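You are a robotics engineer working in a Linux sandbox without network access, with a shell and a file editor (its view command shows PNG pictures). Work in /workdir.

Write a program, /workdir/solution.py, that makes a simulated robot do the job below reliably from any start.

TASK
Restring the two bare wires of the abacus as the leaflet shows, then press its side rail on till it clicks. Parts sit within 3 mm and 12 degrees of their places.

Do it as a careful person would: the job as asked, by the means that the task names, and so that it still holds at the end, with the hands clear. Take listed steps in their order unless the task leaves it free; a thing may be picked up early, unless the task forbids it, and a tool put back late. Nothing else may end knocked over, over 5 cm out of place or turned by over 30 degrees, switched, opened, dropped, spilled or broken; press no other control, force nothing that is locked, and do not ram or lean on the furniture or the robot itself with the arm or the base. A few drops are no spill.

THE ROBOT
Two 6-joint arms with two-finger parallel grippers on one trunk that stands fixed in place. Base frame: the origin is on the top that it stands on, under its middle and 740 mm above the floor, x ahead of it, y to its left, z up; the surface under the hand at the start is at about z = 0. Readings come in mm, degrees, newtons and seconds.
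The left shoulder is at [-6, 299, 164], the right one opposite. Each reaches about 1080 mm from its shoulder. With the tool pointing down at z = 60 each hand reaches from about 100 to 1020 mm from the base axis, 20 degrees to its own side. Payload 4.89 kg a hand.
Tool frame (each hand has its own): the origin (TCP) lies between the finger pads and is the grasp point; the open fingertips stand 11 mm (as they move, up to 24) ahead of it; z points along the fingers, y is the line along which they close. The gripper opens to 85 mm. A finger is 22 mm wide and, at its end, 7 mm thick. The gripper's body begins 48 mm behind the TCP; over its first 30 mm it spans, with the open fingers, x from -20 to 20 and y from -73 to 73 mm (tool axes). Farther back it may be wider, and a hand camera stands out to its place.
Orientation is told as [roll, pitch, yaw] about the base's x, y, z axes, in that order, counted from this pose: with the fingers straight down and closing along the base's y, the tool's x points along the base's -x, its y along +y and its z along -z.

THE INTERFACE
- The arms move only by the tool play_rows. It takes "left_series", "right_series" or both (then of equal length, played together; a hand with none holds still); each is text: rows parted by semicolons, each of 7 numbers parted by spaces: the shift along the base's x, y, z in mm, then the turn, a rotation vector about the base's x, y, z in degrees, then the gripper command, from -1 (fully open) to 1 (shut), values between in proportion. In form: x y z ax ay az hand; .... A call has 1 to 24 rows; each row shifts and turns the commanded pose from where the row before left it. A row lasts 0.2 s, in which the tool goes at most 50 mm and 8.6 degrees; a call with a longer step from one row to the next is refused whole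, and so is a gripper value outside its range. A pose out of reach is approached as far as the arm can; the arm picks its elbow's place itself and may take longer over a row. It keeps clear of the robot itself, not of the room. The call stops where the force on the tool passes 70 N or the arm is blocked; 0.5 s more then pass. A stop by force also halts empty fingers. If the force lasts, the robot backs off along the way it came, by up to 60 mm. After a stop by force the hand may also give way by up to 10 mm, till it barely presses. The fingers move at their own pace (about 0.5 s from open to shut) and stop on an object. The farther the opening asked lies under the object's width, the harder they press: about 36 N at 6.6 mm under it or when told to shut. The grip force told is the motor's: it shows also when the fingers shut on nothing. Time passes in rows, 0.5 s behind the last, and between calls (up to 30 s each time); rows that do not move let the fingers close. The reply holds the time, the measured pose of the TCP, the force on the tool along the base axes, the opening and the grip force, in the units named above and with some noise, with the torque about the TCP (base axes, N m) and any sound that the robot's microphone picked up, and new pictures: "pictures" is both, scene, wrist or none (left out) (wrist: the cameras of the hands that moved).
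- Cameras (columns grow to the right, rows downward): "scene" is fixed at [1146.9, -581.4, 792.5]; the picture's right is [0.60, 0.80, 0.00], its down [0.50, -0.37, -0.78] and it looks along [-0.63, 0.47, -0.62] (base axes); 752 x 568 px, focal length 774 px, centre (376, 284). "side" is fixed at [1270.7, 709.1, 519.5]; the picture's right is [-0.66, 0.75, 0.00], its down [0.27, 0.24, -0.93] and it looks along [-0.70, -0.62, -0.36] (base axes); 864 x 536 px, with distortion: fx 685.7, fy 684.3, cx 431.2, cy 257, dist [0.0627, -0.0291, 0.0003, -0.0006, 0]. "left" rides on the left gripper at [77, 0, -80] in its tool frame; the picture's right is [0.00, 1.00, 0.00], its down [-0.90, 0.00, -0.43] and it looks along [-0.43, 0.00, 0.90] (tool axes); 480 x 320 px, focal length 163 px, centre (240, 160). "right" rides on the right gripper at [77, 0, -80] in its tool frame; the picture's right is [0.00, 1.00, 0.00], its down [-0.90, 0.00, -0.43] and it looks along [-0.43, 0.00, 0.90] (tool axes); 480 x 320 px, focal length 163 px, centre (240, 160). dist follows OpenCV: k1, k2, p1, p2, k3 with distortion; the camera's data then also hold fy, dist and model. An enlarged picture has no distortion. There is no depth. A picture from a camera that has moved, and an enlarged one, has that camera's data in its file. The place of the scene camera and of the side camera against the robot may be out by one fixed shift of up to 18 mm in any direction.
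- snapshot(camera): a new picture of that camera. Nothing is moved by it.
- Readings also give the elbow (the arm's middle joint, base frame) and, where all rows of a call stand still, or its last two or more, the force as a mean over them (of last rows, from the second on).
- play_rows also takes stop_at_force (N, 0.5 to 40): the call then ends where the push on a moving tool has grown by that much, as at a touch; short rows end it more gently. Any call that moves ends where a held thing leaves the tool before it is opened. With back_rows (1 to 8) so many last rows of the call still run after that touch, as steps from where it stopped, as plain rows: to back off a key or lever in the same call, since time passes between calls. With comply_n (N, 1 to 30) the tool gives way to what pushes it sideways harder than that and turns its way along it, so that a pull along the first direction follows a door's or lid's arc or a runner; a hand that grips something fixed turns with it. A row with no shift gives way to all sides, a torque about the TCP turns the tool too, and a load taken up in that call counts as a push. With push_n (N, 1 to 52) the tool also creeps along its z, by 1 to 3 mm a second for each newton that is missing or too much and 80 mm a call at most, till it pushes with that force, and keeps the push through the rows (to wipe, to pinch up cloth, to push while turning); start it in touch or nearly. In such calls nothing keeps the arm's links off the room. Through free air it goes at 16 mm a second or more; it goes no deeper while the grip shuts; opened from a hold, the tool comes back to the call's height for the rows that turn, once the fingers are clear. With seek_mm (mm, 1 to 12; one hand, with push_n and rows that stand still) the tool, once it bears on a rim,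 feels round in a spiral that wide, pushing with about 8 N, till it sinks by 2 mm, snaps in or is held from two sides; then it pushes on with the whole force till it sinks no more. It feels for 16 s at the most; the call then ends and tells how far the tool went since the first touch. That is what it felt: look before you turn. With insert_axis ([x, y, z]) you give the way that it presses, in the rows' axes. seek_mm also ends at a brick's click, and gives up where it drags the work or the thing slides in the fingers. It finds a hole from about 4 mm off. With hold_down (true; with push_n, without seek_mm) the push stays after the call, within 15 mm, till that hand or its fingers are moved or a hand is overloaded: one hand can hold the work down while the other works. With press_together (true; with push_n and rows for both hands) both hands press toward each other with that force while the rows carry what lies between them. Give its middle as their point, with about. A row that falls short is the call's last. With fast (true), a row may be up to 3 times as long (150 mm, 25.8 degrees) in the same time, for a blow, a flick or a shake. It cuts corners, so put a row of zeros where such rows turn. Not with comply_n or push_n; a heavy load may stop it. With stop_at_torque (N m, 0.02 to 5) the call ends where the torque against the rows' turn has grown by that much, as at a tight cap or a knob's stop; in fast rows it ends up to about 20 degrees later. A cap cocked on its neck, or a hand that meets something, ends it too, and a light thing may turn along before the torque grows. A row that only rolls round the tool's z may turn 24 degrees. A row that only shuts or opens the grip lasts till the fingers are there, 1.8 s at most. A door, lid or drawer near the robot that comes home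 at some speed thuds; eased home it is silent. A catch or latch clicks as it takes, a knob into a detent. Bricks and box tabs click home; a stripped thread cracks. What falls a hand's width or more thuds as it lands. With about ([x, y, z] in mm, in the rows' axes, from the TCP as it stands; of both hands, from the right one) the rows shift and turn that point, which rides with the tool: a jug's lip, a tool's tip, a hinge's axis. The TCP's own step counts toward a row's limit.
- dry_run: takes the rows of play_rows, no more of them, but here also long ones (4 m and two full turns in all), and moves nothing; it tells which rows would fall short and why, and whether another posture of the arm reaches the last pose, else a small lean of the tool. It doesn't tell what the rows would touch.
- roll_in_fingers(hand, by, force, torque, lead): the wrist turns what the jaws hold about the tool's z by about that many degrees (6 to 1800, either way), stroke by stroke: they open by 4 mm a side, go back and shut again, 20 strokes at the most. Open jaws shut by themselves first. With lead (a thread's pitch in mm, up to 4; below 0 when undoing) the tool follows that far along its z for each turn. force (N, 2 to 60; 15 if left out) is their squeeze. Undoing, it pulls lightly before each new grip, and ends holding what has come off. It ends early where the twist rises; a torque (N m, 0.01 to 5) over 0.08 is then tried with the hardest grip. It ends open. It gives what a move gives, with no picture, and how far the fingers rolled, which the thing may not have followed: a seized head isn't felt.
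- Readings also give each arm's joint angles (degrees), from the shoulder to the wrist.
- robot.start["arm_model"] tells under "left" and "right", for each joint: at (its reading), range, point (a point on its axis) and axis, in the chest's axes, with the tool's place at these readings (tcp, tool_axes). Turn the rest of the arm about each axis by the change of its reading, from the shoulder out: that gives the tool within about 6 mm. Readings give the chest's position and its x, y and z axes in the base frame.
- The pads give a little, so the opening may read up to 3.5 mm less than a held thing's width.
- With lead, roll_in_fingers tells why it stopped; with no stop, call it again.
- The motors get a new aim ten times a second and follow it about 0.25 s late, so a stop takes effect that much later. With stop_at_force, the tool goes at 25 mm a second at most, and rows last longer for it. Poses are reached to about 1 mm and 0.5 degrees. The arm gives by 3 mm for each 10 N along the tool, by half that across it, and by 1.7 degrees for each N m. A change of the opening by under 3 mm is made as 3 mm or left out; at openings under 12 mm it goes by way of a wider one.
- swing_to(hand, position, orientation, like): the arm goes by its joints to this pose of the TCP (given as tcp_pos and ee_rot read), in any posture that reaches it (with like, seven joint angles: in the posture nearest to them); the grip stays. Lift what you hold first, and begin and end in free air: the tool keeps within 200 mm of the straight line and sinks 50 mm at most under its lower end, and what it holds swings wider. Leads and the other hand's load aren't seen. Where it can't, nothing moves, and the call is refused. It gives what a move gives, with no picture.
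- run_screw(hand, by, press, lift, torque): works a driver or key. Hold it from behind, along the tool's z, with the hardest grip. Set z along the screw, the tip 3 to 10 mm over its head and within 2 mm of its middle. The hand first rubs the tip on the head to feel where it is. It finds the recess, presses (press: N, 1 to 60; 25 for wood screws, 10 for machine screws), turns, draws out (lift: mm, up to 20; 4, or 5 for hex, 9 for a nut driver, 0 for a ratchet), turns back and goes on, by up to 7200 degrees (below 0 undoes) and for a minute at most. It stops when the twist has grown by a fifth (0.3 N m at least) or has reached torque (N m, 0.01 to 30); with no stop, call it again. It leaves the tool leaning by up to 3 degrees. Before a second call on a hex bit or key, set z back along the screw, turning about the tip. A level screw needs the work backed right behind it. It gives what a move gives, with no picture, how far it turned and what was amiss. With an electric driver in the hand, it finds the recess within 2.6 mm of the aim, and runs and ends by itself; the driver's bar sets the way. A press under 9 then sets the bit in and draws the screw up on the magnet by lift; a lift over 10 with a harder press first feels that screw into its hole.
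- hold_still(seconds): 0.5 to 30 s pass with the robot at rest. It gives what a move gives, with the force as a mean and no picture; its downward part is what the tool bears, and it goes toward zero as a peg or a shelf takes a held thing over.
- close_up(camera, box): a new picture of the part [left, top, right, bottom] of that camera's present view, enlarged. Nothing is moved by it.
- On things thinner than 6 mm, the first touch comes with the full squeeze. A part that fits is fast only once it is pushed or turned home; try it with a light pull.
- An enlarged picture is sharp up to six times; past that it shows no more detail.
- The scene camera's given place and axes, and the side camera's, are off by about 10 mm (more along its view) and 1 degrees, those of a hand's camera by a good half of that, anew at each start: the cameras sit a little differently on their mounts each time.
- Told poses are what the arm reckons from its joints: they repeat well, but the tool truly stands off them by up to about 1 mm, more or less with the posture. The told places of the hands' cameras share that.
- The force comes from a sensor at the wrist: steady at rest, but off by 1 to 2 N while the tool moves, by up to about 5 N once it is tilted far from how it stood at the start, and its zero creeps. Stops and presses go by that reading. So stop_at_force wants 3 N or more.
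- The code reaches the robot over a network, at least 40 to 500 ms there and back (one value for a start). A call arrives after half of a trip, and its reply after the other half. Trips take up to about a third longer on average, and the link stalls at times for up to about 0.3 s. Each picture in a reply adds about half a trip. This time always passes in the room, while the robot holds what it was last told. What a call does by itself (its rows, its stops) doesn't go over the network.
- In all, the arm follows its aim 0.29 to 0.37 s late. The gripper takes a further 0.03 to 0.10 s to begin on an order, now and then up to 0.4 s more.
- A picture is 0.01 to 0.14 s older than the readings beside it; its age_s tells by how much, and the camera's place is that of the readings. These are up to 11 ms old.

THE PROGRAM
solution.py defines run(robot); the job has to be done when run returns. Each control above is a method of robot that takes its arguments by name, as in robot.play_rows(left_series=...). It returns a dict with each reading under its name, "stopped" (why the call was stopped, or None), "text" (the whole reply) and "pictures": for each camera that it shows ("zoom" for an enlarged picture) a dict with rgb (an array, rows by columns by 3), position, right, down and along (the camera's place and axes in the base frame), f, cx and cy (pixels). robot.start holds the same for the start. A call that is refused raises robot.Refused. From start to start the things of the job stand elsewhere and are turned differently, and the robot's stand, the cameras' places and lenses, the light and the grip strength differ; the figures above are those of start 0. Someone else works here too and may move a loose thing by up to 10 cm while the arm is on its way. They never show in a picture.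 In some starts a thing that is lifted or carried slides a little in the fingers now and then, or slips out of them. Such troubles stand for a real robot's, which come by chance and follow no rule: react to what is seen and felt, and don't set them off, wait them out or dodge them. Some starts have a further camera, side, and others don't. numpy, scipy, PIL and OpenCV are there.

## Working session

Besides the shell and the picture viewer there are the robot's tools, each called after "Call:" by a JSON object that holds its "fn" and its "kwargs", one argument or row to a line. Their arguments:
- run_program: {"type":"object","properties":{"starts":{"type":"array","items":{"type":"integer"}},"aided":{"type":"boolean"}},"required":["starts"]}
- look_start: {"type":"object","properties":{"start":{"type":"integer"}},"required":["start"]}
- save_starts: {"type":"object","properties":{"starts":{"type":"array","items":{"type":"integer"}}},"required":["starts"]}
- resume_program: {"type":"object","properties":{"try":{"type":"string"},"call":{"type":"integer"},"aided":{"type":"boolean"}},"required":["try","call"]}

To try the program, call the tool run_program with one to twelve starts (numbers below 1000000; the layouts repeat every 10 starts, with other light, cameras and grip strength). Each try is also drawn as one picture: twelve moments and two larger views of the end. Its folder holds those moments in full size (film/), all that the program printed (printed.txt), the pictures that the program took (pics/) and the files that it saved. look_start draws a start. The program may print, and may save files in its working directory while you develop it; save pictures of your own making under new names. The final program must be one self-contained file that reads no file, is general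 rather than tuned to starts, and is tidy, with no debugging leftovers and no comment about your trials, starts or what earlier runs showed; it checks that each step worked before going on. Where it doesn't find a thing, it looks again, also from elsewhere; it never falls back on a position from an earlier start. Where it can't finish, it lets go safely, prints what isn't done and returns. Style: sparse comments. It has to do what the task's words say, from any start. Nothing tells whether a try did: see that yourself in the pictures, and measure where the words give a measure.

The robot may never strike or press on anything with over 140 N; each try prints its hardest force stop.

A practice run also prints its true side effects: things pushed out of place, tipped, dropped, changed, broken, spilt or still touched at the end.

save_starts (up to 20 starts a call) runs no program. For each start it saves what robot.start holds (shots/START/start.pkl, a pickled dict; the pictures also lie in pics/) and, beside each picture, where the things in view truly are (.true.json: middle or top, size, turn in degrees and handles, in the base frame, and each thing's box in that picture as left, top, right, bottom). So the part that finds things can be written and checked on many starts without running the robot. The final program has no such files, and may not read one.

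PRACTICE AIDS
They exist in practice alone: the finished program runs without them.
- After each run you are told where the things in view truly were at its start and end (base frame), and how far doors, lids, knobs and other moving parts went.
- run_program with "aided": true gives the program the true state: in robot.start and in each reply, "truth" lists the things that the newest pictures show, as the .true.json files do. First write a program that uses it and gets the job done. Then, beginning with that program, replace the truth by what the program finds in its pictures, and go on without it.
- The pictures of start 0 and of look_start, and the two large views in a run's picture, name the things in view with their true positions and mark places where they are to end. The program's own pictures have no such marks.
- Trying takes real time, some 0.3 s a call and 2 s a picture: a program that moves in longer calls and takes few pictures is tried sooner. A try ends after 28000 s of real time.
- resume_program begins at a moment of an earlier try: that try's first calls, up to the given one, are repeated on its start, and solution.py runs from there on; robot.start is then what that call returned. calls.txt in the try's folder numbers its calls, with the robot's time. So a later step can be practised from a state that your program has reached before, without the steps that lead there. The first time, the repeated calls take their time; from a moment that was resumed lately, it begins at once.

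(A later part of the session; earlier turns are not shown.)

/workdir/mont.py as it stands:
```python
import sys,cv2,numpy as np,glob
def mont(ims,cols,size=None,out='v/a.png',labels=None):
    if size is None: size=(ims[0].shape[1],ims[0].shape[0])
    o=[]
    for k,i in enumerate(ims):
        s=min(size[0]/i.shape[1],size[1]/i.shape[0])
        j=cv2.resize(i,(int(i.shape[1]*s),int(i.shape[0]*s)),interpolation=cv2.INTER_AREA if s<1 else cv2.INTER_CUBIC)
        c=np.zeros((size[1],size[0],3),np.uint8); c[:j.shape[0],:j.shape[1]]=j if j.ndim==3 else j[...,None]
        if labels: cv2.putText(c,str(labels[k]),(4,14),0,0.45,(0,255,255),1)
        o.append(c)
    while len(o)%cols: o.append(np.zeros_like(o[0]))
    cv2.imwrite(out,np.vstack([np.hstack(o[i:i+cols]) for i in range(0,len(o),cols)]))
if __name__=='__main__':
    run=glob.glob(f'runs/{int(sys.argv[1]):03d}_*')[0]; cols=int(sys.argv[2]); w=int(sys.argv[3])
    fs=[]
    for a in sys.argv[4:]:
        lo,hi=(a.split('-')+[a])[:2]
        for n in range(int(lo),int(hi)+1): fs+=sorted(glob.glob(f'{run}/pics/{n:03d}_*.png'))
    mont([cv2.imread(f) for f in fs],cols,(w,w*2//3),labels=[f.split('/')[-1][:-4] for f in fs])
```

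```bash
cd /workdir && cat src/10_geom.py src/15_hand.py src/20_edges.py src/30_beads.py src/35_frame.py
```

```text
"""Restrings the two bare wires of the abacus and presses its side rail on.

Lengths are in mm and angles in degrees, in the base frame unless said otherwise.
"""
import itertools
import math

import cv2
import numpy as np
from scipy import ndimage
from scipy.optimize import least_squares
from scipy.spatial.transform import Rotation

UP = np.array([0.0, 0.0, 1.0])
TOOL_DOWN = np.diag([-1.0, 1.0, -1.0])
CAMERA_AT = np.array([77.0, 0.0, -80.0])
CAMERA_FOCUS = 163.0
CAMERA_AXES = np.array([[0.0, -0.9023, -0.4311], [1.0, 0.0, 0.0], [0.0, -0.4311, 0.9023]])


def vec(*values):
    return np.array(values, float)


def unit(v):
    return v / np.maximum(np.linalg.norm(v, axis=-1, keepdims=True), 1e-9)


def norm(v):
    return np.linalg.norm(v, axis=-1)


def turn(rotvec):
    return cv2.Rodrigues(np.radians(np.asarray(rotvec, float)))[0]


def rotvec_of(matrix):
    return Rotation.from_matrix(matrix).as_rotvec(degrees=True)


def spin(yaw):
    return turn(UP * yaw)


def tool_axes(yaw, pitch=0.0):
    return spin(yaw) @ turn([0, pitch, 0]) @ TOOL_DOWN


def heading(v):
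    return math.degrees(math.atan2(v[1], v[0]))


def wrap(angle, period=360.0):
    return (angle + period / 2) % period - period / 2


def angle_between(a, b):
    return math.degrees(math.acos(np.clip(unit(a) @ unit(b), -1, 1)))


def upright(axis):
    """The least turn that makes the axis vertical."""
    axis = axis if axis[2] >= 0 else -axis
    return turn(unit(np.cross(axis, UP)) * angle_between(axis, UP))


def grid(*ranges):
    return np.stack(np.meshgrid(*ranges, indexing="ij"), -1).reshape(-1, len(ranges)).astype(float)


class View:
    """A picture with its camera; mount corrects the camera's told turn and place."""

    def __init__(self, picture, mount=None):
        self.rgb = np.asarray(picture["rgb"], np.float32)
        self.f = float(picture["f"])
        self.centre = vec(picture["cx"], picture["cy"])
        self.told_pos = np.asarray(picture["position"], float)
        axes = np.column_stack([picture["right"], picture["down"], picture["along"]])
        self.told_axes = Rotation.from_matrix(axes).as_matrix()
        self.correct(np.zeros(6) if mount is None else mount)

    def correct(self, mount):
        self.axes = self.told_axes @ turn(mount[:3])
        self.pos = self.told_pos + self.told_axes @ mount[3:]

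    def project(self, points):
        local = (np.asarray(points, float) - self.pos) @ self.axes
        return self.centre - 0.5 + self.f * local[..., :2] / np.maximum(local[..., 2:], 1e-3)

    def rays(self, pixels):
        flat = (np.asarray(pixels, float) + 0.5 - self.centre) / self.f
        return unit(np.concatenate([flat, np.ones_like(flat[..., :1])], -1) @ self.axes.T)

    def on_level(self, pixels, z):
        rays = self.rays(pixels)
        return self.pos + rays * ((z - self.pos[2]) / np.minimum(rays[..., 2:], -1e-3))

    def sample(self, pixels, image=None):
        """Picture values at the pixels, NaN outside the picture."""
        image = self.rgb if image is None else image
        flat = np.clip(pixels.reshape(-1, 2), -9, 9999).astype(np.float32)
        flat = np.pad(flat, ((0, -len(flat) % 1024), (0, 0))).reshape(-1, 1024, 2)
        values = cv2.remap(image, flat, None, cv2.INTER_LINEAR, borderValue=(np.nan,) * 4)
        values = values.reshape((-1,) + image.shape[2:])[:pixels.size // 2]
        return values.reshape(pixels.shape[:-1] + image.shape[2:])

    def colours(self, points, image=None):
        return self.sample(self.project(points), image)


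def calibrate(views):
    """The hand camera's mount error, from features matched between its pictures."""
    sift = cv2.SIFT_create(contrastThreshold=0.015)
    found = []
    for view in views:
        grey = cv2.cvtColor(view.rgb, cv2.COLOR_RGB2GRAY) + 0.5 * (view.rgb[..., 2] - view.rgb[..., 0])
        grey = cv2.normalize(grey, None, 0, 255, cv2.NORM_MINMAX).astype(np.uint8)
        keys, descriptors = sift.detectAndCompute(grey, None)
        # OpenCV's SIFT reports its keypoints a quarter pixel too far right and down.
        found.append((np.array([k.pt for k in keys]) - 0.25, descriptors))
    pairs = []
    for i, j in itertools.combinations(range(len(views)), 2):
        if min(len(found[i][0]), len(found[j][0])) < 3:
            continue
        matches = cv2.BFMatcher().knnMatch(found[i][1], found[j][1], k=2)
        good = [m for m, second in matches if m.distance < 0.75 * second.distance]
        if good and norm(views[i].told_pos - views[j].told_pos) > 20:
            pairs.append((views[i], views[j], found[i][0][[m.queryIdx for m in good]],
                          found[j][0][[m.trainIdx for m in good]]))

    def misses(mount):
        for view in views:
            view.correct(mount)
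        out = []
        for a, b, pixels_a, pixels_b in pairs:
            base = unit(b.pos - a.pos)
            across_a, across_b = np.cross(base, a.rays(pixels_a)), np.cross(base, b.rays(pixels_b))
            gap = np.sum(across_a * b.rays(pixels_b), -1)
            out.append(a.f * gap / np.hypot(norm(across_a), norm(across_b)))
        return np.concatenate(out)

    mount = np.zeros(6)
    if not pairs:
        return mount, 0
    prior = vec(0.1, 0.1, 0.1, 0.02, 0.02, 0.02)
    for scale in (2.0, 0.7, 0.25):
        mount = least_squares(lambda m: np.append(misses(m), m * prior), mount,
                              loss="cauchy", f_scale=scale).x
    return mount, int(np.sum(np.abs(misses(mount)) < 0.4))
def split_axes(axes):
    """A tool orientation as its yaw and its lean from the vertical (a rotation vector)."""
    hinge = np.cross(-UP, axes[:, 2])
    lean = unit(hinge) * angle_between(-UP, axes[:, 2])
    return heading(-(turn(-lean) @ axes)[:, 0]), lean


def between_axes(first, last, share):
    """Goes round by way of yaw zero, so that the wrist stays clear of its ends."""
    (yaw_a, lean_a), (yaw_b, lean_b) = split_axes(first), split_axes(last)
    return turn(lean_a + share * (lean_b - lean_a)) @ tool_axes(yaw_a + share * (yaw_b - yaw_a))


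class Hand:
    """One arm with its gripper and camera."""

    def __init__(self, robot, name):
        self.robot, self.name = robot, name
        self.model = {key: np.array(value, float) for key, value in robot.start["arm_model"][name].items()}
        self.chest = np.array(robot.start["chest position"], float)
        self.base = self.chest + self.model["point"][0]
        self.mount = np.zeros(6)
        self.opening = 85.0
        self.read(robot.start)

    def read(self, reply):
        self.pos = np.array(reply[self.name + "_tcp_pos"], float)
        self.axes = Rotation.from_euler("xyz", reply[self.name + "_ee_rot"], degrees=True).as_matrix() @ TOOL_DOWN
        self.force = np.array(reply[self.name + "_ft_force"], float)
        self.width = reply[self.name + "_width"]
        self.stopped = reply["stopped"]
        self.heard = " ".join(line for line in reply["text"].splitlines() if line.startswith("heard"))

    def play(self, steps, **options):
        rows = ["%.3f %.3f %.3f %.3f %.3f %.3f %.4f" % (*step, 1 - self.opening / 42.5) for step in steps]
        self.read(self.robot.play_rows(**{self.name + "_series": ";".join(rows)}, **options))

    def move(self, pos=None, axes=None, opening=None, step=40.0, **options):
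        """Goes straight from the measured pose to the given one; tells whether it got there."""
        pos = self.pos if pos is None else np.array(pos, float)
        axes = self.axes if axes is None else axes
        self.opening = self.opening if opening is None else opening
        (yaw_a, lean_a), (yaw_b, lean_b) = split_axes(self.axes), split_axes(axes)
        shift = pos - self.pos
        count = math.ceil(max(1, norm(shift) / step, (abs(yaw_b - yaw_a) + norm(lean_b - lean_a)) / 8))
        poses = [between_axes(self.axes, axes, k / count) for k in range(count + 1)]
        steps = [(*shift / count, *rotvec_of(b @ a.T)) for a, b in zip(poses, poses[1:])]
        for first in range(0, count, 24):
            self.play(steps[first:first + 24], **options)
            if self.stopped:
                return False
        return norm(self.pos - pos) < 6 and self.holds(axes)

    def holds(self, axes):
        return norm(rotvec_of(self.axes @ axes.T)) < 3

    def zoom(self, box):
        reply = self.robot.close_up(camera=self.name, box=[int(round(side)) for side in box])
        return View(reply["pictures"]["zoom"], self.mount)

    def look_around(self):
        """All that the camera sees beyond the fingers, in two halves."""
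        return [self.zoom([left, 0, left + 279, 186]) for left in (0, 201)]

    def look_at(self, point, span):
        """An enlarged picture that is span wide at the point."""
        told = self.axes @ CAMERA_AXES
        local = (point - self.pos - self.axes @ CAMERA_AT - told @ self.mount[3:]) @ told @ turn(self.mount[:3])
        scale = CAMERA_FOCUS / max(local[2], 10)
        size = np.clip(scale * span, 81, 480) * vec(1, 2 / 3)
        corner = np.clip(vec(240, 160) + scale * local[:2] - size / 2, 0, vec(480, 320) - size)
        return self.zoom([*corner, *(corner + size)])

    def chain(self, angles):
        """Joint points and axes, and the tool's place and axes, at these joint angles."""
        turned, shifted, points, axes = np.eye(3), self.chest, [], []
        for point, axis, change in zip(self.model["point"], self.model["axis"], angles - self.model["at"]):
            points.append(turned @ point + shifted)
            axes.append(turned @ axis)
            turned = turned @ turn(axis * change)
            shifted = points[-1] - turned @ point
        return np.array(points), np.array(axes), turned @ self.model["tcp"] + shifted, turned @ self.model["tool_axes"].T

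    def posture(self, pos, axes):
        """The joint points and axes with which the tool reaches the pose, or None."""
        if abs(split_axes(axes)[0]) > 172:
            return None
        angles = self.model["at"].copy()
        _, _, first_pos, first_axes = self.chain(angles)
        for share in np.minimum(np.arange(1, 13) / 8, 1):
            points, joint_axes, at, at_axes = self.chain(angles)
            miss = np.append(first_pos + share * (pos - first_pos) - at,
                             5 * rotvec_of(between_axes(first_axes, axes, share) @ at_axes.T))
            jacobian = np.hstack([np.radians(np.cross(joint_axes, at - points)), 5 * joint_axes])
            angles += np.linalg.solve(jacobian @ jacobian.T + 0.02 * np.eye(7), jacobian @ miss)
        low, high = self.model["range"].T
        margin = np.minimum(angles - low, high - angles)[high > low]
        return (points, joint_axes) if norm(miss) < 1 and margin.min() > 8 else None
def warmth(rgb):
    return np.log((rgb[..., 0] + 6) / (rgb[..., 2] + 6))


def redness(rgb):
    return np.log((rgb[..., 0] + 6) / (rgb[..., 1] + 6))


def brightness(rgb):
    return np.log(rgb.mean(-1) + 6)


def find_edges(view, points, normals, reach, cue):
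    """Looks across an outline for its edge; cue scores the step from inner to outer colours."""
    pixels = view.project(points)
    across = unit(normals @ view.axes[:, :2])
    along = across[:, ::-1] * [1, -1]
    offsets = np.arange(-reach - 1.5, reach + 1.51, 0.5)
    spots = pixels[:, None, None] + offsets[:, None, None] * across[:, None, None]
    profile = view.sample(spots + np.arange(-1.5, 2)[:, None] * along[:, None, None]).mean(2)
    profile = (profile[:, :-2] + 2 * profile[:, 1:-1] + profile[:, 2:]) / 4
    score = np.nan_to_num(cue(profile[:, :-2], profile[:, 2:]))
    offsets = offsets[2:-2]
    rows = np.arange(len(points))
    best = 1 + (score * np.exp(-0.4 * (offsets / reach) ** 2))[:, 1:-1].argmax(1)
    for _ in range(2):
        best = np.clip(best + score[rows[:, None], best[:, None] + [-1, 0, 1]].argmax(1) - 1, 1, len(offsets) - 2)
    before, peak, after = (score[rows, best + k] for k in (-1, 0, 1))
    shift = 0.25 * (after - before) / np.maximum(2 * peak - before - after, 1e-6)
    seen = np.isfinite(profile).all((1, 2))
    strength = np.where(seen & (peak >= before) & (peak >= after), np.maximum(peak, 0), 0)
    return pixels + (offsets[best] + np.clip(shift, -0.5, 0.5))[:, None] * across, across, strength, seen


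def fit_outline(outlines, guess, spread, reaches, start=None):
    """Fits params so that outlines(params), a list of (view, points, normals, cue), lies on picture edges.

    Returns the params and, for each outline, the share of it that was found on an edge.
    """
    guess, spread = np.asarray(guess, float), np.asarray(spread, float)
    params = guess if start is None else start

    def misses(p):
        return [np.sum((view.project(points) - edge[0]) * edge[1], 1)
                for (view, points, _, _), edge in zip(outlines(p), edges)]

    for reach in reaches:
        edges = [find_edges(view, points, normals, reach, cue) for view, points, normals, cue in outlines(params)]
        trust = np.minimum(np.concatenate([edge[2] for edge in edges]), 1)
        miss = np.concatenate(misses(params))
        slopes = np.column_stack([(np.concatenate(misses(params + nudge)) - miss) / 0.02
                                  for nudge in 0.02 * np.eye(len(params))])
        change = np.zeros(len(params))
        for scale in np.geomspace(reach, max(0.5, reach / 5), 10):
            weights = trust / (1 + ((miss + slopes @ change) / scale) ** 2) ** 1.5 / (2 + reach)
            change = np.linalg.solve(slopes.T * weights @ slopes + np.diag(spread ** -2),
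                                     (guess - params) / spread ** 2 - slopes.T @ (weights * miss))
        params = params + change
    shares = [np.sum((np.abs(miss) < 1.2) & (strength > 0.2)) / max(seen.sum(), len(seen) / 3)
              for miss, (_, _, strength, seen) in zip(misses(params), edges)]
    return params, np.array(shares)


def outline_strength(view, points, normals, cue, width=1.0):
    """The cue's mean over outlines, for many guesses at once (the last but one axis runs along an outline)."""
    pixels, across = view.project(points), width * unit(normals @ view.axes[:, :2])
    score = np.nan_to_num(cue(view.sample(pixels - across), view.sample(pixels + across)))
    return np.clip(score / 3, -0.3, 1).mean(-1)
BEAD_RADIUS, BEAD_HALF, BEAD_CORE = 12.25, 6.05, 5.0
ALL_ROUND, HELD_ARC = np.arange(0, 360, 5), np.r_[-48:49:3, 132:229:3]


def light_bead_cue(inner, outer):
    step = inner - outer
    return (step[..., 0] - step[..., 2]) / 12


def dark_bead_cue(inner, outer):
    return (brightness(outer) - brightness(inner) + 3 * (redness(inner) - redness(outer))) / 0.25


BEAD_CUES = {"light": light_bead_cue, "dark": dark_bead_cue}


def ring_around(view, centres, angles):
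    """Directions square to the line of sight to each centre; angle 0 is upward in the room."""
    sight = unit(np.reshape(centres, (-1, 1, 3)) - view.pos)
    side = unit(np.cross(sight, UP + 0.01 * view.axes[:, 1]))
    angles = np.radians(angles)[:, None]
    return np.cos(angles) * np.cross(side, sight) + np.sin(angles) * side, sight


def bead_outline(view, centres, axis, angles):
    """Points on the silhouettes of beads, and their outward normals."""
    ring, sight = ring_around(view, centres, angles)
    centres = np.reshape(centres, (-1, 1, 3))
    normals, bulge = ring, BEAD_RADIUS - BEAD_CORE
    for _ in range(2):
        rise = (normals @ axis)[..., None]
        flat = normals - rise * axis
        extent = np.hypot(bulge * norm(flat)[..., None], BEAD_HALF * rise)
        rim = BEAD_CORE * unit(flat) + (bulge ** 2 * flat + BEAD_HALF ** 2 * rise * axis) / extent
        sine = (np.sum(rim * normals, -1) / norm(centres - view.pos))[..., None]
        normals = ring * np.sqrt(1 - sine ** 2) - sine * sight
    return (centres + rim).reshape(-1, 3), normals.reshape(-1, 3)


def search_bead(views, colour, centres, axes, angles):
    """The centre and axis, out of those given, whose silhouette shows best in the views."""
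    best = (-np.inf,)
    middle = centres.mean(0)
    for axis in axes:
        score = 0.05 * axis[2] ** 4
        for view in views:
            points, normals = bead_outline(view, middle, axis, angles)
            score = score + outline_strength(view, points + (centres - middle)[:, None], normals,
                                             BEAD_CUES[colour], 2.5) / len(views)
        if score.max() > best[0]:
            best = score.max(), centres[score.argmax()], axis
    return best[1:]


def fit_bead(views, colour, centre, axis, spread, angles):
    """Refines a bead's centre and axis; also gives the least share of its outline that a view confirms."""
    hinges = np.linalg.svd(axis[None])[2][1:]

    def outlines(p):
        return [(view, *bead_outline(view, p[:3], turn(p[3:] @ hinges) @ axis, angles), BEAD_CUES[colour])
                for view in views]

    p, shares = fit_outline(outlines, [*centre, 0, 0], spread, (6, 4, 2, 2))
    return p[:3], turn(p[3:] @ hinges) @ axis, shares.min()


def locate_bead(views, colour, guess):
    """A loose bead's centre and axis, from a first view with the bead near guess and any further views."""
    axes = [UP] + [spin(yaw) @ turn([0, tilt, 0]) @ UP for tilt in (30, 50, 70, 90) for yaw in range(0, 360, 24)]
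    angles, steps = np.arange(0, 360, 10), np.arange(-15, 16, 1.5)
    centre, axis = search_bead(views[:1], colour, guess + grid(steps, steps, [0]), axes, angles)
    if len(views) > 1:
        sight = (views[0].pos - centre) / (views[0].pos - centre)[2]
        centres = grid([-1, 0, 1], [-1, 0, 1], np.arange(4, 40, 1.5) - centre[2]) @ np.array([(1, 0, 0), (0, 1, 0), sight])
        centre, axis = search_bead(views, colour, centre + centres, axes, angles)
    return fit_bead(views, colour, centre, axis, (3, 3, 3, 12, 12), ALL_ROUND)
WIRE_PITCH, WIRE_RADIUS, WIRE_TOP = 31.0, 1.45, 179.7
FULL_WIRES = (-3, -2, -1, 2, 3)
FIRST_BEAD, BEAD_PITCH, TOP_BEAD = 36.7, 11.9, 145.3
UPPER_ARC = np.r_[-92:-19:6, 20:93:6]


def place(pose, points):
    """Base coordinates of points given in the axes of a thing that stands at pose (x, y, z, yaw)."""
    return np.asarray(points, float) @ spin(pose[3]).T + pose[:3]


def on_wires(frame, wires, z):
    return place(frame, [(WIRE_PITCH * wire, 0, z) for wire in wires])


def facing(frame):
    """The tool's yaw with which the fingers close along the frame and the camera is on the robot's side."""
    return wrap(frame[3] - 90, 180)


def wire_cue(inner, outer):
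    return (outer[..., 2] - inner[..., 2]) / 12


def stack_outline(view, frame):
    return (view, *bead_outline(view, on_wires(frame, FULL_WIRES, TOP_BEAD), UP, UPPER_ARC), light_bead_cue)


def wire_outline(view, frame, wires):
    """The sides and the tips of the wires' upper ends."""
    tips = on_wires(frame, wires, WIRE_TOP - WIRE_RADIUS)
    normals, _ = ring_around(view, tips, np.r_[[-90] * 8, [90] * 8, -40:41:16])
    drop = np.r_[2:18:2, 2:18:2, [0] * 6][:, None]
    points = tips[:, None] - drop * UP + WIRE_RADIUS * normals
    return view, points.reshape(-1, 3), normals.reshape(-1, 3), wire_cue
```

```bash
cd /workdir && cat src/36_solids.py src/37_rail.py src/50_plan.py
```

```text
STAND_TOP, MAT_TOP = 16.0, 10.0
MAT_HALF = (140.0, 100.0)
BLOCKS, BLOCK_HALF = ((-71, 65), (71, 65)), (5.0, 25.0)
RAIL_HALF = vec(128, 11, 7.5)


class Box:
    """An obstacle, swollen by radius, from which the gripper should keep the margin."""

    def __init__(self, centre, axes, half, margin, radius=0.0):
        self.centre, self.axes, self.half = np.asarray(centre, float), axes, np.asarray(half, float)
        self.margin, self.radius = margin, radius

    def corners(self):
        return self.centre + grid([-1, 1], [-1, 1], [-1, 1]) * self.half @ self.axes.T

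    def distance(self, points, stretch=1.0):
        """From the surface, below zero inside; heights count stretch times."""
        beyond = (np.abs((points - self.centre) @ self.axes) - self.half) * [1, 1, stretch]
        return norm(np.maximum(beyond, 0)) + np.minimum(beyond.max(-1), 0) - self.radius

    def cost(self, points):
        # Heights are known better than places, so they need only a third of the margin.
        gap = self.distance(points, 1 if self.radius else 3).min()
        return math.inf if gap < self.margin - 6.5 else 25 * max(0, 1 - gap / self.margin) ** 2


def standing_box(pose, x, y, half_x, half_y, top, margin):
    """A box that reaches from under the table top up to top."""
    return Box(place(pose, (x, y, top / 2 - 10)), spin(pose[3]), (half_x, half_y, top / 2 + 10), margin)


def frame_box(frame):
    return standing_box(frame, 0, 0, 129, 13, 184, 10)


def leaflet_box(pose):
    """The card, which leans back by 30 degrees."""
    axes = spin(pose[3]) @ turn([0, -30, 0])
    return Box(pose[:3] + axes @ vec(-3, 0, 148), axes, (4, 212, 150), 18)


def finger_tip(opening):
    """How far the fingertips stand ahead of the TCP."""
    return 57 * math.sqrt(1 - (opening / 114 - 0.098) ** 2) - 32.66


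def gripper_points(opening, tip):
    """Points that fill the gripper and its camera, in the tool's axes."""
    side = opening / 2
    parts = [((-11, side, tip - 20), (11, side + 7.5, tip), 4.5),
             ((-11, side, tip - 38), (11, side + 13, tip - 20), 9),
             ((-19.5, side, tip - 60), (19.5, side + 31, tip - 38), 13),
             ((-20, 0, -92), (20, 68, tip - 60), 15),
             ((-40, 0, -165), (40, 35, -78), 22),
             ((38, 0, -112), (97, 18, -68), 18),
             ((-60, 0, -135), (-38, 16, -95), 22)]
    points = np.concatenate([grid(*[np.linspace(a, b, 1 + math.ceil((b - a) / step)) for a, b in zip(low, high)])
                             for low, high, step in parts])
    return np.concatenate([points, points * [1, -1, 1]])


def arm_balls(hand, pos, axes):
    """Centres and radii of balls that cover the arm's links in this pose, or None where it is out of reach."""
    posture = hand.posture(pos, axes)
    if posture is None:
        return None
    (base, shoulder, _, elbow, wrist_a, wrist_b, _), joint_axes = posture
    aside = joint_axes[1] * ((shoulder - elbow) @ joint_axes[1])
    wrist_c = pos - 242 * axes[:, 2]
    links = [(base, shoulder + 0.15 * aside, 64), (shoulder, elbow + aside, 54), (elbow + aside, elbow, 62),
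             (elbow, wrist_a, 45), (wrist_a, wrist_b, 48), (wrist_b, wrist_c, 48), (wrist_c, pos - 130 * axes[:, 2], 44)]
    return np.concatenate([np.linspace([*a, radius], [*b, radius], 2 + int(norm(b - a) / 25)) for a, b, radius in links])
PLATE_HALF, PLATE_AT = vec(11, 10.2), 117.0
HOLES = ((121.0, 4.4), (93.0, 2.5))
RAIL_SEAT = 182.0


def brass_cue(inner, outer):
    step = np.log((inner + 6) / (outer + 6))
    return (1.7 * step[..., 1] - 0.7 * step[..., 2]) / 0.2


def hole_cue(inner, outer):
    return np.log((outer[..., 0] + 6) / (inner[..., 0] + 6)) / 0.25


def face_outline(view, centre, axes, spots, outward):
    """Edge points, given in the rail's axes, and their outward normals as the view sees them."""
    points, outward = centre + spots @ axes.T, outward @ axes[:, :2].T
    normals = unit(np.cross(points - view.pos, np.cross(outward, axes[:, 2])))
    return view, points, normals * np.sign(np.sum(normals * outward, -1, keepdims=True))


def plate_outline(view, centre, axes, end):
    """The edges of the brass plate at one end (-1 or 1) of the rail's upper face."""
    outward = np.repeat([(1, 0), (-1, 0), (0, 1), (0, -1)], 9, 0)
    along = np.tile(np.linspace(-0.8, 0.8, 9), 4)[:, None] * outward[:, ::-1]
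    spots = (outward + along) * PLATE_HALF @ np.eye(2, 3) + [end * PLATE_AT, 0, RAIL_HALF[2]]
    return *face_outline(view, centre, axes, spots, outward), brass_cue


def hole_outline(view, centre, axes, end):
    """The rims of the two outermost holes at one end of the rail's lower face."""
    angles = np.radians(np.arange(0, 360, 20))
    ring = np.column_stack([np.cos(angles), np.sin(angles)])
    spots = np.concatenate([radius * ring @ np.eye(2, 3) + [end * at, 0, -RAIL_HALF[2]] for at, radius in HOLES])
    return *face_outline(view, centre, axes, spots, np.tile(ring, (len(HOLES), 1))), hole_cue


def marks_in(views, centre, axes):
    """Of views (view, end), those that face the plates or the holes, as (outline, view, end)."""
    fronts = [unit(view.pos - centre - end * PLATE_AT * axes[:, 0]) @ axes[:, 2] for view, end in views]
    return [(plate_outline if front > 0 else hole_outline, *shown) for front, shown in zip(fronts, views) if abs(front) > 0.17]


def search_marks(marks, centre, axes, shifts):
    """The shift, out of those given, with which the marks show best, and how well."""
    score = np.zeros(len(shifts))
    for outline, view, end in marks:
        _, points, normals, cue = outline(view, centre, axes, end)
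        score += outline_strength(view, points + shifts[:, None], normals, cue, 3.5)
    return shifts[score.argmax()], score.max()


def fit_rail(marks, centre, axes, spread, pivot=None):
    """Refines the rail's pose, turning it about the pivot; also gives the share of its marks that shows."""
    pivot = centre if pivot is None else pivot

    def pose(p):
        turned = turn(axes @ p[3:])
        return pivot + turned @ (centre - pivot) + axes @ p[:3], turned @ axes

    if not marks:
        return centre, axes, 0.0
    p, shares = fit_outline(lambda p: [outline(view, *pose(p), end) for outline, view, end in marks],
                            np.zeros(6), spread, (10, 6, 4, 2, 2))
    return *pose(p), shares.mean()


def rolled_axes(length, roll):
    across = unit(np.cross(UP, length))
    return np.column_stack([length, across, np.cross(length, across)]) @ turn([roll, 0, 0])


def rail_faces(axes, toward):
    """The rail's axes, rolled by quarter turns till z points most nearly toward, and its half sizes along them."""
    roll = max(range(0, 360, 90), key=lambda roll: axes @ turn([roll, 0, 0])[:, 2] @ toward)
    return axes @ turn([roll, 0, 0]), RAIL_HALF[[0, 2, 1]] if roll % 180 else RAIL_HALF


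def locate_rail(views, centre, length):
    """The pose of the rail, on whichever face it lies, from views (view, end) of each end from two sides."""
    steps = np.arange(-15, 16, 1.5)
    shifts = grid(steps, steps, np.arange(-14, 33, 2))
    best = centre, rolled_axes(length, 0), 0.0
    for roll in sorted(range(-150, 181, 30), key=lambda roll: (roll % 90 > 0, roll % 180 > 0, abs(roll))):
        axes, ends = rolled_axes(length, roll), []
        for end in (-1, 1):
            marks = marks_in([shown for shown in views if shown[1] == end], centre, axes)
            ends.append(centre + end * PLATE_AT * length + search_marks(marks, centre, axes, shifts)[0])
        pose = np.mean(ends, 0), rolled_axes(unit(ends[1] - ends[0]), roll)
        for _ in range(2):
            marks = marks_in(views, *pose)
            *pose, share = fit_rail(marks, *pose, (3, 3, 3, 10, 3, 3))
        best = max(best, (*pose, share * len(marks) / len(views)), key=lambda fit: fit[2])
        if best[2] > 0.8:
            break
    return best


def locate_held_rail(view, centre, axes, pivot):
    """The held rail's pose, from a view of its end 1; it may have slid, or turned about the pivot."""
    marks = [(plate_outline, view, 1)]
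    shifts = grid(np.arange(-18, 18.1, 0.7), [-0.7, 0, 0.7], [0]) @ axes.T
    guesses = []
    for pitch in range(-14, 15, 2):
        turned = turn(pitch * axes[:, 1])
        moved = pivot + turned @ (centre - pivot)
        shift, score = search_marks(marks, moved, turned @ axes, shifts)
        guesses.append((score - abs(pitch) / 100, moved + shift, turned @ axes))
    _, centre, axes = max(guesses, key=lambda guess: guess[0])
    return fit_rail(marks, centre, axes, (3, 1, 1, 0.3, 3, 0.03), pivot)
HOVER = 230.0
PARKING = {"left": vec(320, 300, 580), "right": vec(340, -440, 580)}
BEAD_OPENING, RAIL_PLAY = 33.0, 9.0
TIP = finger_tip(23)
BEAD_LEVELS = BEAD_HALF + vec(0, MAT_TOP, STAND_TOP)


def at_height(pos, z):
    return vec(pos[0], pos[1], z)


class Bead:
    """A loose bead; its axis is UP itself where it lies flat."""

    def __init__(self, colour, centre, doubt):
        self.colour, self.centre, self.axis, self.doubt = colour, centre, UP, doubt

    def box(self):
        return Box(self.centre, np.eye(3), (0, 0, 0), 4, BEAD_RADIUS)


class Scene:
    """What stands on the table, as a survey shows it."""

    def __init__(self, views, frame, yaws):
        """frame is the frame's pose if that is known; else it is looked for at these yaws."""
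        table = find_table(views)
        self.frame, self.frame_score = find_frame(views, table, yaws) if frame is None else (frame, 1.0)
        leaflet, _ = find_leaflet(views, table)
        screens = [frame_box(self.frame), leaflet_box(leaflet)]
        (green, _), (grey, _) = find_mats(views, table, screens)
        self.rail, self.rail_score = find_rail(views, table, screens)
        self.rail_box = standing_box(self.rail, 0, 0, 131, 12, 33, 5)
        ends = MAP_Y[table.any(0)][[0, -1]] + [-200, 200]
        self.tall = screens + [standing_box(np.zeros(4), 450, y, 400, 200, 300, 50) for y in ends]
        self.table = standing_box(np.zeros(4), 0, 0, 2000, 2000, 0, 3.5)
        stand = standing_box(self.frame, 0, 0, 135, 51, STAND_TOP, 3.5)
        blocks = [standing_box(grey, *block, *BLOCK_HALF, 18, 5) for block in BLOCKS]
        mats = [standing_box(mat, 0, 0, *MAT_HALF, MAT_TOP, 3.5) for mat in (green, grey)]
        self.low = [stand] + blocks + mats
        self.room = CELL * ndimage.distance_transform_edt(table)
        free = (self.room > 8) & (MAP_POINTS[..., 0] > 220)
        for box in [stand, self.rail_box, standing_box(leaflet, -120, 0, 115, 212, 5, 0)] + blocks:
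            free &= box.distance(MAP_POINTS) > 2
        off_mats = np.minimum(*(mat.distance(MAP_POINTS) for mat in mats))
        self.beads = [Bead(colour, centre, 80 * max(0, 0.7 - score))
                      for score, colour, centre in find_beads(views, free, off_mats, screens)]

    def obstacles(self, but=None):
        beads = [bead.box() for bead in self.beads if bead is not but and bead.doubt < 16]
        return [box for box in self.tall + self.low + [self.rail_box] if box is not but] + beads


def threading_axes(frame, axis):
    """The tool's axes that stand a held bead upright, with the fingers closing along the frame."""
    axes = tool_axes(facing(frame))
    return upright(axes @ axis) @ axes


class Planner:
    """Chooses among tool poses by how clear of the scene they keep the gripper and the arm."""

    def __init__(self, scene, hands):
        self.scene = scene
        self.parked = {hand: np.vstack([arm_balls(other, PARKING[other.name], tool_axes(0)), (*PARKING[other.name] + 60 * UP, 90)])
                       for hand, other in zip(hands, hands[::-1])}
        self.known = {}

    def arm_cost(self, hand, pos, axes):
        key = hand, *np.round(pos / 15), *np.round(axes.ravel(), 2)
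            balls, other = arm_balls(hand, pos, axes), self.parked[hand]
            self.known[key] = math.inf
            if balls is not None:
                gap = min((box.distance(balls[:, :3]) - balls[:, 3]).min() for box in self.scene.tall[1:])
                apart = (norm(balls[:, None, :3] - other[:, :3]) - balls[:, 3:] - other[:, 3]).min()
                if apart > 20:
                    self.known[key] = 0.25 * max(0, 12 - gap) + 0.1 * max(0, 60 - apart) + norm(pos - hand.base) / 300

    def best(self, options, hands, gripper):
        """Of options (cost, thing, pos, axes, later poses), the cheapest as (hand, thing, pos, axes), or None.

        hands maps each hand that may be used to its extra cost.
        """
        least, choice, obstacles = math.inf, None, {}
        for cost, thing, pos, axes, later in sorted(options, key=lambda option: option[0]):
            if cost + 1 >= least:
                break
            if thing not in obstacles:
                obstacles[thing] = [self.scene.table] + self.scene.obstacles(thing)
            points = gripper @ axes.T + pos
            cost += sum(box.cost(points) for box in obstacles[thing] if box.distance(pos) < 130)
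            for hand, extra in hands.items():
                if cost + extra + 1 < least:
                    poses = [(pos, axes), (at_height(pos, HOVER), axes), *later]
                    total = cost + extra + max(self.arm_cost(hand, *pose) for pose in poses)
                    if total < least:
                        least, choice = total, (hand, thing, pos, axes)
        return choice

    def bead_grasp(self, beads, hands, present=None):
        """The best way to take one of the beads by its rim; the present tool axes are preferred."""
        options, wire = [], on_wires(self.scene.frame, [0.5], HOVER - 25)[0]
        for bead in beads:
            for yaw, pitch in grid(np.arange(0, 360, 10) + heading(bead.axis), np.arange(-28, 29, 7)):
                axes = tool_axes(wrap(yaw), pitch)
                axis = bead.axis @ axes
                if abs(axis[1]) > 0.2:
                    continue
                slant = math.degrees(math.acos(min(abs(axis[2]), 1)))
                cost = bead.doubt + abs(wrap(yaw)) / 100 + 0.12 * abs(pitch) + 10 * abs(axis[1]) + 0.3 * max(0, slant - 40)
                cost += 1.5 * (present is not None and not np.allclose(axes, present, atol=0.03))
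                threading = threading_axes(self.scene.frame, axis)
                later = [(wire, threading), (at_height((wire + bead.centre) / 2, HOVER), threading)] * (bead.axis is UP)
                for ahead, depth in itertools.product((0, -3, 3, -6, 6), (4.7, 3.7, 2.7)):
                    pos = bead.centre - axes @ vec(ahead, 0, TIP - depth)
                    options.append((cost + ahead ** 2 / 12 + 2.5 * (4.7 - depth), bead, pos, axes, later))
        return self.best(options, hands, gripper_points(BEAD_OPENING, TIP))

    def rail_grasp(self, centre, axes, hands, present=None):
        """The best way to take the rail from above, so that the camera sees the nearer end."""
        options, seat = [], place(self.scene.frame, (0, 0, HOVER))
        axes, half = rail_faces(axes, UP)
        roll = math.degrees(math.asin(axes[2, 1]))
        thing = self.scene.tall[0] if centre[2] > RAIL_SEAT - 10 else self.scene.rail_box
        for end, offset, depth, slack in itertools.product((-1, 1), (25, 40, 55, 70), (12, 10, 8, 6.5), (0, 0.15, 0.3)):
            tool = axes @ turn([-slack * roll, 0, 0]) * [end, -end, -1]
            pos = centre + axes @ vec(end * offset, 0, half[2] - depth) - TIP * tool[:, 2]
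            yaw = split_axes(tool)[0]
            cost = offset / 25 + 0.8 * (12 - depth) + abs(slack * roll) + abs(yaw) / 100
            cost += 1.5 * (present is not None and not np.allclose(tool, present, atol=0.6))
            options.append((cost, thing, pos, tool, [(seat, tool_axes(math.copysign(90, yaw)))]))
        return self.best(options, hands, gripper_points(2 * half[1] + RAIL_PLAY, TIP))

    def vantage(self, hand, pos, axes, way):
        """A place for the tool up to 110 mm along the way from pos, as far as the arm goes with ease."""
        aside = min(range(-10, 111, 20), key=lambda aside: self.arm_cost(hand, pos + aside * way, axes) - aside / 40)
        return pos + aside * way

    def handover(self, giver, taker, load):
        """Poses of both tools, leaning toward each other, that pass the rail on a quarter turn nearer to plates up."""
        options, toward = [], unit(taker.base - giver.base)
        for x, y, yaw, face in grid((450, 550), range(-250, 251, 125), range(-165, 166, 15), (-1, 1)):
            axes, centre = spin(yaw) @ turn([45 * face, 0, 0]) @ TOOL_DOWN, vec(x, y, HOVER + 30)
            if face * load.plates[1] > -0.5 and axes[:, 2] @ toward > 0.45:
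                taking = axes @ np.array([(-1, 0, 0), (0, 0, -face), (0, -face, 0)])
                poses = (centre - axes @ load.centre, axes), (centre + taking @ vec(35, 0, 12 - TIP - load.half[1]), taking)
                cost = max(0, 200 - self.scene.tall[0].distance(at_height(centre, 0))) / 40 - 3 * axes[:, 2] @ toward
                options.append((cost + self.arm_cost(giver, *poses[0]) + self.arm_cost(taker, *poses[1]), poses))
        cost, poses = min(options, key=lambda option: option[0])
        return poses if cost < math.inf else None

    def free_spot(self, hand, centre, lean, half):
        """A pose that sets a held thing down on an empty part of the table.

        The thing has these half sizes and lies at centre in the tool, whose axes are lean at yaw zero.
        """
        room = np.min([box.distance(MAP_POINTS) for box in self.scene.obstacles()] + [self.scene.room - 40], 0)
        empty, options = np.float32((room > 12) & (MAP_POINTS[..., 0] > 380)), []
        for yaw in range(-150, 151, 30):
            axes, fits = spin(yaw) @ lean, mean_over(empty, yaw, (0, 0, half[0] + 12, half[1] + 12)) > 0.999
            for spot in MAP_POINTS[::8, ::8][fits[::8, ::8]]:
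                options.append((norm(spot - hand.pos) / 100 + abs(yaw) / 100, None, spot + half[2] * UP - axes @ centre, axes, []))
        return self.best(options, {hand: 0}, gripper_points(BEAD_OPENING + 10, TIP - 10))
```

```bash
cd /workdir && cat src/40_map.py; cat data.py calls.py t_plan.py; ls runs | tail -30
```

```text
CELL = 2.0
MAP_X, MAP_Y = np.arange(120, 800, CELL), np.arange(-800, 800, CELL)
MAP_POINTS = grid(MAP_X, MAP_Y, [0]).reshape(len(MAP_X), len(MAP_Y), 3)


def ramp(values, low, high):
    return np.clip((values - low) / (high - low), 0, 1).astype(np.float32)


def tones_of(view):
    """Warmth, redness and brightness, counted from those of the blue table top."""
    tones = np.dstack([warmth(view.rgb), redness(view.rgb), brightness(view.rgb)])
    seen = view.colours(grid(np.arange(250, 700, 10), np.arange(-600, 600, 10), [0]), tones)
    seen = seen[np.isfinite(seen[:, 0])]
    return tones - np.median(seen[seen[:, 0] < np.percentile(seen[:, 0], 8) + 0.15], 0)


def level_map(views, z, screens=()):
    """The tones of the level z as seen from above, leaving out what each view sees behind the screens."""
    total = np.zeros(MAP_POINTS.shape[:2] + (4,), np.float32)
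    for view in views:
        tones = np.dstack([tones_of(view), np.ones_like(view.rgb[..., 0])])
        for screen in screens:
            hull = cv2.convexHull(np.clip(view.project(screen.corners()), -9999, 9999).astype(np.int32))
            cv2.fillConvexPoly(tones, hull, (0, 0, 0, 0))
        near = np.abs(MAP_Y - view.pos[1]) < 500
        points = MAP_POINTS[:, near] + z * UP
        total[:, near] += np.nan_to_num(view.colours(points, tones)) * unit(view.pos - points)[..., 2:] ** 16
    return np.moveaxis(total[..., :3] / (total[..., 3:] + 1e-9), -1, 0)


def mean_over(image, yaw, *patches):
    """For each place of a thing with this yaw, the map's mean over patches (x, y, half x, half y) in its axes."""
    patches = np.array(patches, float)
    reach = math.ceil(np.max(norm(np.abs(patches[:, :2]) + patches[:, 2:])) / CELL)
    steps = CELL * np.arange(-reach, reach + 1)
    local = grid(steps, steps) @ spin(yaw)[:2, :2]
    kernel = sum(ramp(np.min(patch[2:] - np.abs(local - patch[:2]), 1), -1, 1) for patch in patches)
    return cv2.filter2D(image, -1, kernel.reshape(len(steps), -1) / kernel.sum(), borderType=cv2.BORDER_CONSTANT)


def best_pose(score, yaws):
    """The pose at which the map score(yaw) is highest, and that score."""
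    def peak(yaw):
        scores = score(yaw)
        return scores.max(), yaw, *MAP_POINTS.reshape(-1, 3)[scores.argmax(), :2]

    coarse = max(map(peak, yaws))[1]
    value, yaw, x, y = max(map(peak, coarse + (yaws[1] - yaws[0]) * np.linspace(-0.6, 0.6, 7)))
    return vec(x, y, 0, yaw), value


def find_table(views):
    """A mask of the map's cells that lie on the table."""
    warm, red, _ = level_map(views, 0)
    blue = np.uint8((warm < 0.2) & (red < 0.13) & (np.abs(warm) + np.abs(red) > 0))
    for operation, size in ((cv2.MORPH_OPEN, (5, 5)), (cv2.MORPH_CLOSE, (15, 1)), (cv2.MORPH_OPEN, (91, 3))):
        blue = cv2.morphologyEx(blue, operation, np.ones(size), borderValue=0)
    labels, _ = ndimage.label(blue)
    sizes = np.bincount(labels.ravel())[1:]
    cells = np.argwhere(np.isin(labels, 1 + np.flatnonzero(sizes > 0.1 * sizes.max())))[:, ::-1]
    return cv2.fillConvexPoly(np.zeros_like(blue), cv2.convexHull(cells.astype(np.int32)), 1) > 0


def find_frame(views, table, yaws):
    """Looks for the five full stacks over the dark stand."""
    warm, _, bright = level_map(views, TOP_BEAD + 2)
    yellow = ramp(warm, 0.3, 0.6) * ramp(bright, -0.6, -0.2)
    dark = ramp(-level_map(views, STAND_TOP)[2], 0.2, 0.8) * table

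    def score(yaw):
        full = mean_over(yellow, yaw, *[(WIRE_PITCH * wire, 0, 9, 9) for wire in FULL_WIRES])
        bare = mean_over(yellow, yaw, (WIRE_PITCH / 2, 0, 22, 9))
        return (full - bare / 2) * mean_over(dark, yaw, (0, 36, 125, 10), (0, -36, 125, 10))

    return best_pose(score, yaws)


def find_leaflet(views, table):
    """Looks for the blank margin along the leaflet's lower edge; the pose's x axis points out of its face."""
    warm, _, bright = level_map(views, 5)
    paper = ramp(warm, 0.08, 0.28) * ramp(bright, -1.0, -0.5) * table

    def score(yaw):
        beside = mean_over(paper, yaw, (-6, 222, 6, 8), (-6, -222, 6, 8))
        inside = mean_over(paper, yaw, (-6, 0, 6, 210), (-30, 0, 10, 210))
        return inside - mean_over(paper, yaw, (8, 0, 8, 210)) - beside / 8

    return best_pose(score, np.arange(-60, 61, 3))


def find_mats(views, table, screens):
    """The poses of the green mat and of the grey one, which carries two blocks."""
    warm, red, bright = level_map(views, MAT_TOP, screens) * table
    green = ramp(warm - 2 * red, 0.05, 0.3) * ramp(red, 0.2, 0.1)
    grey = ramp(red, 0.03, 0.15)
    yellow = ramp(warm, 0.3, 0.6) * ramp(bright, -0.4, -0.1)
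    long, short = MAT_HALF
    inner = [(side * (long - 8), 0, 8, short) for side in (-1, 1)] + [(0, side * (short - 8), long, 8) for side in (-1, 1)]
    outer = [(side * (long + 8), 0, 8, short) for side in (-1, 1)] + [(0, side * (short + 8), long, 8) for side in (-1, 1)]

    def felt(image, yaw):
        return mean_over(image, yaw, *inner) - mean_over(image, yaw, *outer)

    def with_blocks(yaw):
        return felt(grey, yaw) + mean_over(yellow, yaw, *[(*block, *BLOCK_HALF) for block in BLOCKS]) / 8

    return [best_pose(lambda yaw: felt(green, yaw), np.arange(-90, 90, 5)), best_pose(with_blocks, np.arange(-180, 180, 5))]


def find_rail(views, table, screens):
    warm = level_map(views, 20, screens)[0]
    brown = np.where(ndimage.binary_erosion(table, iterations=7), ramp(warm, 0.4, 0.85), np.float32(0.2))
    length = RAIL_HALF[0]

    def score(yaw):
        beside = np.maximum(*(mean_over(brown, yaw, (0, side, length, 4)) for side in (-20, 20)))
        beyond = mean_over(brown, yaw, (length + 8, 0, 6, 9), (-length - 8, 0, 6, 9))
        return mean_over(brown, yaw, (0, 0, length, 10)) - beside - beyond / 10

    return best_pose(score, np.arange(-90, 90, 3))


def bead_map(tones, colour, free):
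    """How much each cell looks like the middle of a bead of this colour."""
    warm, red, bright = tones
    image = ramp(warm + 0.7 * bright, 0, 0.8) if colour == "light" else 2.5 * ramp(red - bright, 0, 2.5)
    image = np.where(free, image, np.float32(0.3))
    around = np.sort([mean_over(image, yaw, (17, 0, 2, 6)) for yaw in range(0, 360, 45)], 0)
    patch = (7, 0, 4, 4) if colour == "light" else (9.5, 0, 2, 4)
    inside = np.sort([mean_over(image, yaw, patch) for yaw in range(0, 360, 45)], 0)
    return (inside[:6].mean(0) - around[2:7].mean(0)) * free


def find_beads(views, free, off_mats, screens):
    """Likely loose beads in the free cells, as (score, colour, centre), the likeliest first."""
    levels = (BEAD_HALF, MAT_TOP + BEAD_HALF)
    tones = [level_map(views, z, screens) for z in levels]
    found = []
    for colour in BEAD_CUES:
        scores = np.array([bead_map(level, colour, free) for level in tones]) * [off_mats > -5, off_mats < 8]
        best = scores.max(0)
        for i, j in np.argwhere((best == ndimage.maximum_filter(best, 13)) & (best > 0.25)):
            found.append((best[i, j], colour, MAP_POINTS[i, j] + UP * levels[scores[:, i, j].argmax()]))
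    found.sort(key=lambda bead: -bead[0])
    return [bead for k, bead in enumerate(found) if all(norm(bead[2] - other[2]) > 16 for other in found[:k])]
import pickle,glob,numpy as np,cv2,os
from mont import mont
np.set_printoptions(precision=2,suppress=True,linewidth=170)
def load(start,run='*'):
    f=sorted(glob.glob(f'runs/{run}_start{start}/log.pkl'))[-1]
    return pickle.load(open(f,'rb'))
def tag(e): return e[0] if isinstance(e[0],str) else e[0][0]
def bgr(e): return e[2]['rgb'][...,::-1].copy()
def rec(start,run='*',lazy=False):
    f=sorted(glob.glob(f'runs/{run}_start{start}*/rec.pkl'))
    f=[x for x in f if x.split('/')[1].split('_')[1]==f'start{start}'][-1]
    L=pickle.load(open(f,'rb')); d=os.path.dirname(f)
    Z=iter(sorted(glob.glob(f'{d}/pics/*_zoom.png'),key=lambda x:int(os.path.basename(x).split('_')[0])))
    for n,e in enumerate(L):
        for k,p in e[2]['pictures'].items():
            p['file']=next(Z) if k=='zoom' else f'{d}/pics/000_{k}.png'
            if not lazy: fill(p)
    return L
def fill(p):
    if 'rgb' not in p: p['rgb']=cv2.imread(p['file'])[...,::-1].copy()
    return p
def pics(L,t,hand):
    return [fill(e[2]['pictures']['zoom']) for e in L if e[3]==t and e[0]=='close_up' and e[1]['camera']==hand]
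def show(v): return np.clip(np.nan_to_num(v.rgb if hasattr(v,'rgb') else v),0,255).astype(np.uint8)[...,::-1].copy()
def dots(im,px,col=(0,0,255),k=1):
    for u in np.reshape(px,(-1,2)):
        if np.all(np.abs(u)<5000): cv2.circle(im,tuple(np.round(((u+.5)*k-.5)*16).astype(int).tolist()),10,col,-1,cv2.LINE_AA,4)
    return im
import sys
from data import *
run,s=sys.argv[1].zfill(3),int(sys.argv[2]); a,b=(int(x) for x in sys.argv[3].split('-')) if len(sys.argv)>3 else (0,9999)
L=rec(s,run,True)
for n,(m,k,r,t) in enumerate(L):
    if a<=n<=b:
        if m=='play_rows':
            h='left' if 'left_series' in k else 'right'
            if len(sys.argv)>4 and not r['stopped']: continue
            print(n,t,h[0],k[h+'_series'].count(';')+1,r[h+'_tcp_pos'],r[h+'_ee_rot'],r[h+'_ft_force'],r[h+'_width'],(r['stopped'] or '')[:200],[l for l in r['text'].splitlines() if l.startswith('heard') or 'short' in l])
        elif m=='close_up' and len(sys.argv)<=4: print(n,t,'pic',os.path.basename(r['pictures']['zoom']['file']))
from data import *
from lib import *
import time,sys
M=pickle.load(open('mounts2.pkl','rb'))
for s in range(30,40):
    L=rec(s,'009',True); T=L[0][2]['truth']
    f=f'v/scene{s}.pkl'
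    if not os.path.exists(f) or 'new' in sys.argv:
        pickle.dump(Scene([View(p,M[s,h][0]) for h in ('left','right') for p in pics(L,'survey',h)],None,np.arange(-180,180,6)),open(f,'wb'))
    S=pickle.load(open(f,'rb'))
    for b in S.beads: b.axis=UP
    class R: start=L[0][2]
    H=[Hand(R,n) for n in('left','right')]; P=Planner(S,H); t=time.time()
    c=at_height(S.rail,20); h,_,pos,tool=P.rail_grasp(c,spin(S.rail[3]),{h:0 for h in H})
    print(s,'rail',h.name,round(split_axes(tool)[0]),((c-pos)@tool).round(),[round(P.arm_cost(k,pos,tool),1) for k in H],[round((P.vantage(h,c+215*UP-35*tool[:,0],tool,w*tool[:,1])-c)@tool[:,1]) for w in(1,-1)],end=' beads ')
    for b in S.beads:
        if b.doubt<20:
            ch=P.bead_grasp([b],{h:0 for h in H})
            if ch is None: print('NONE',b.centre[:2],round(b.doubt),end=' ')
            elif P.arm_cost(ch[0],*ch[2:])>3.2 or norm(split_axes(ch[3])[1])>1: print(ch[0].name[0],b.centre[:2],round(b.doubt),round(split_axes(ch[3])[0]),round(norm(split_axes(ch[3])[1])),round(P.arm_cost(ch[0],*ch[2:]),1),end='; ')
    print('%.0fs'%(time.time()-t))
006_start28
007_start20
007_start21
007_start22
007_start25
007_start26
007_start27
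007_start29
008_start1
009_start30
009_start31
009_start32
009_start33
009_start34
009_start35
009_start36
009_start37
009_start38
009_start39
010_start0
011_start0
012_start0
013_start40
013_start41
013_start43
014_start0
015_start50
015_start53
016_start60
016_start63
```

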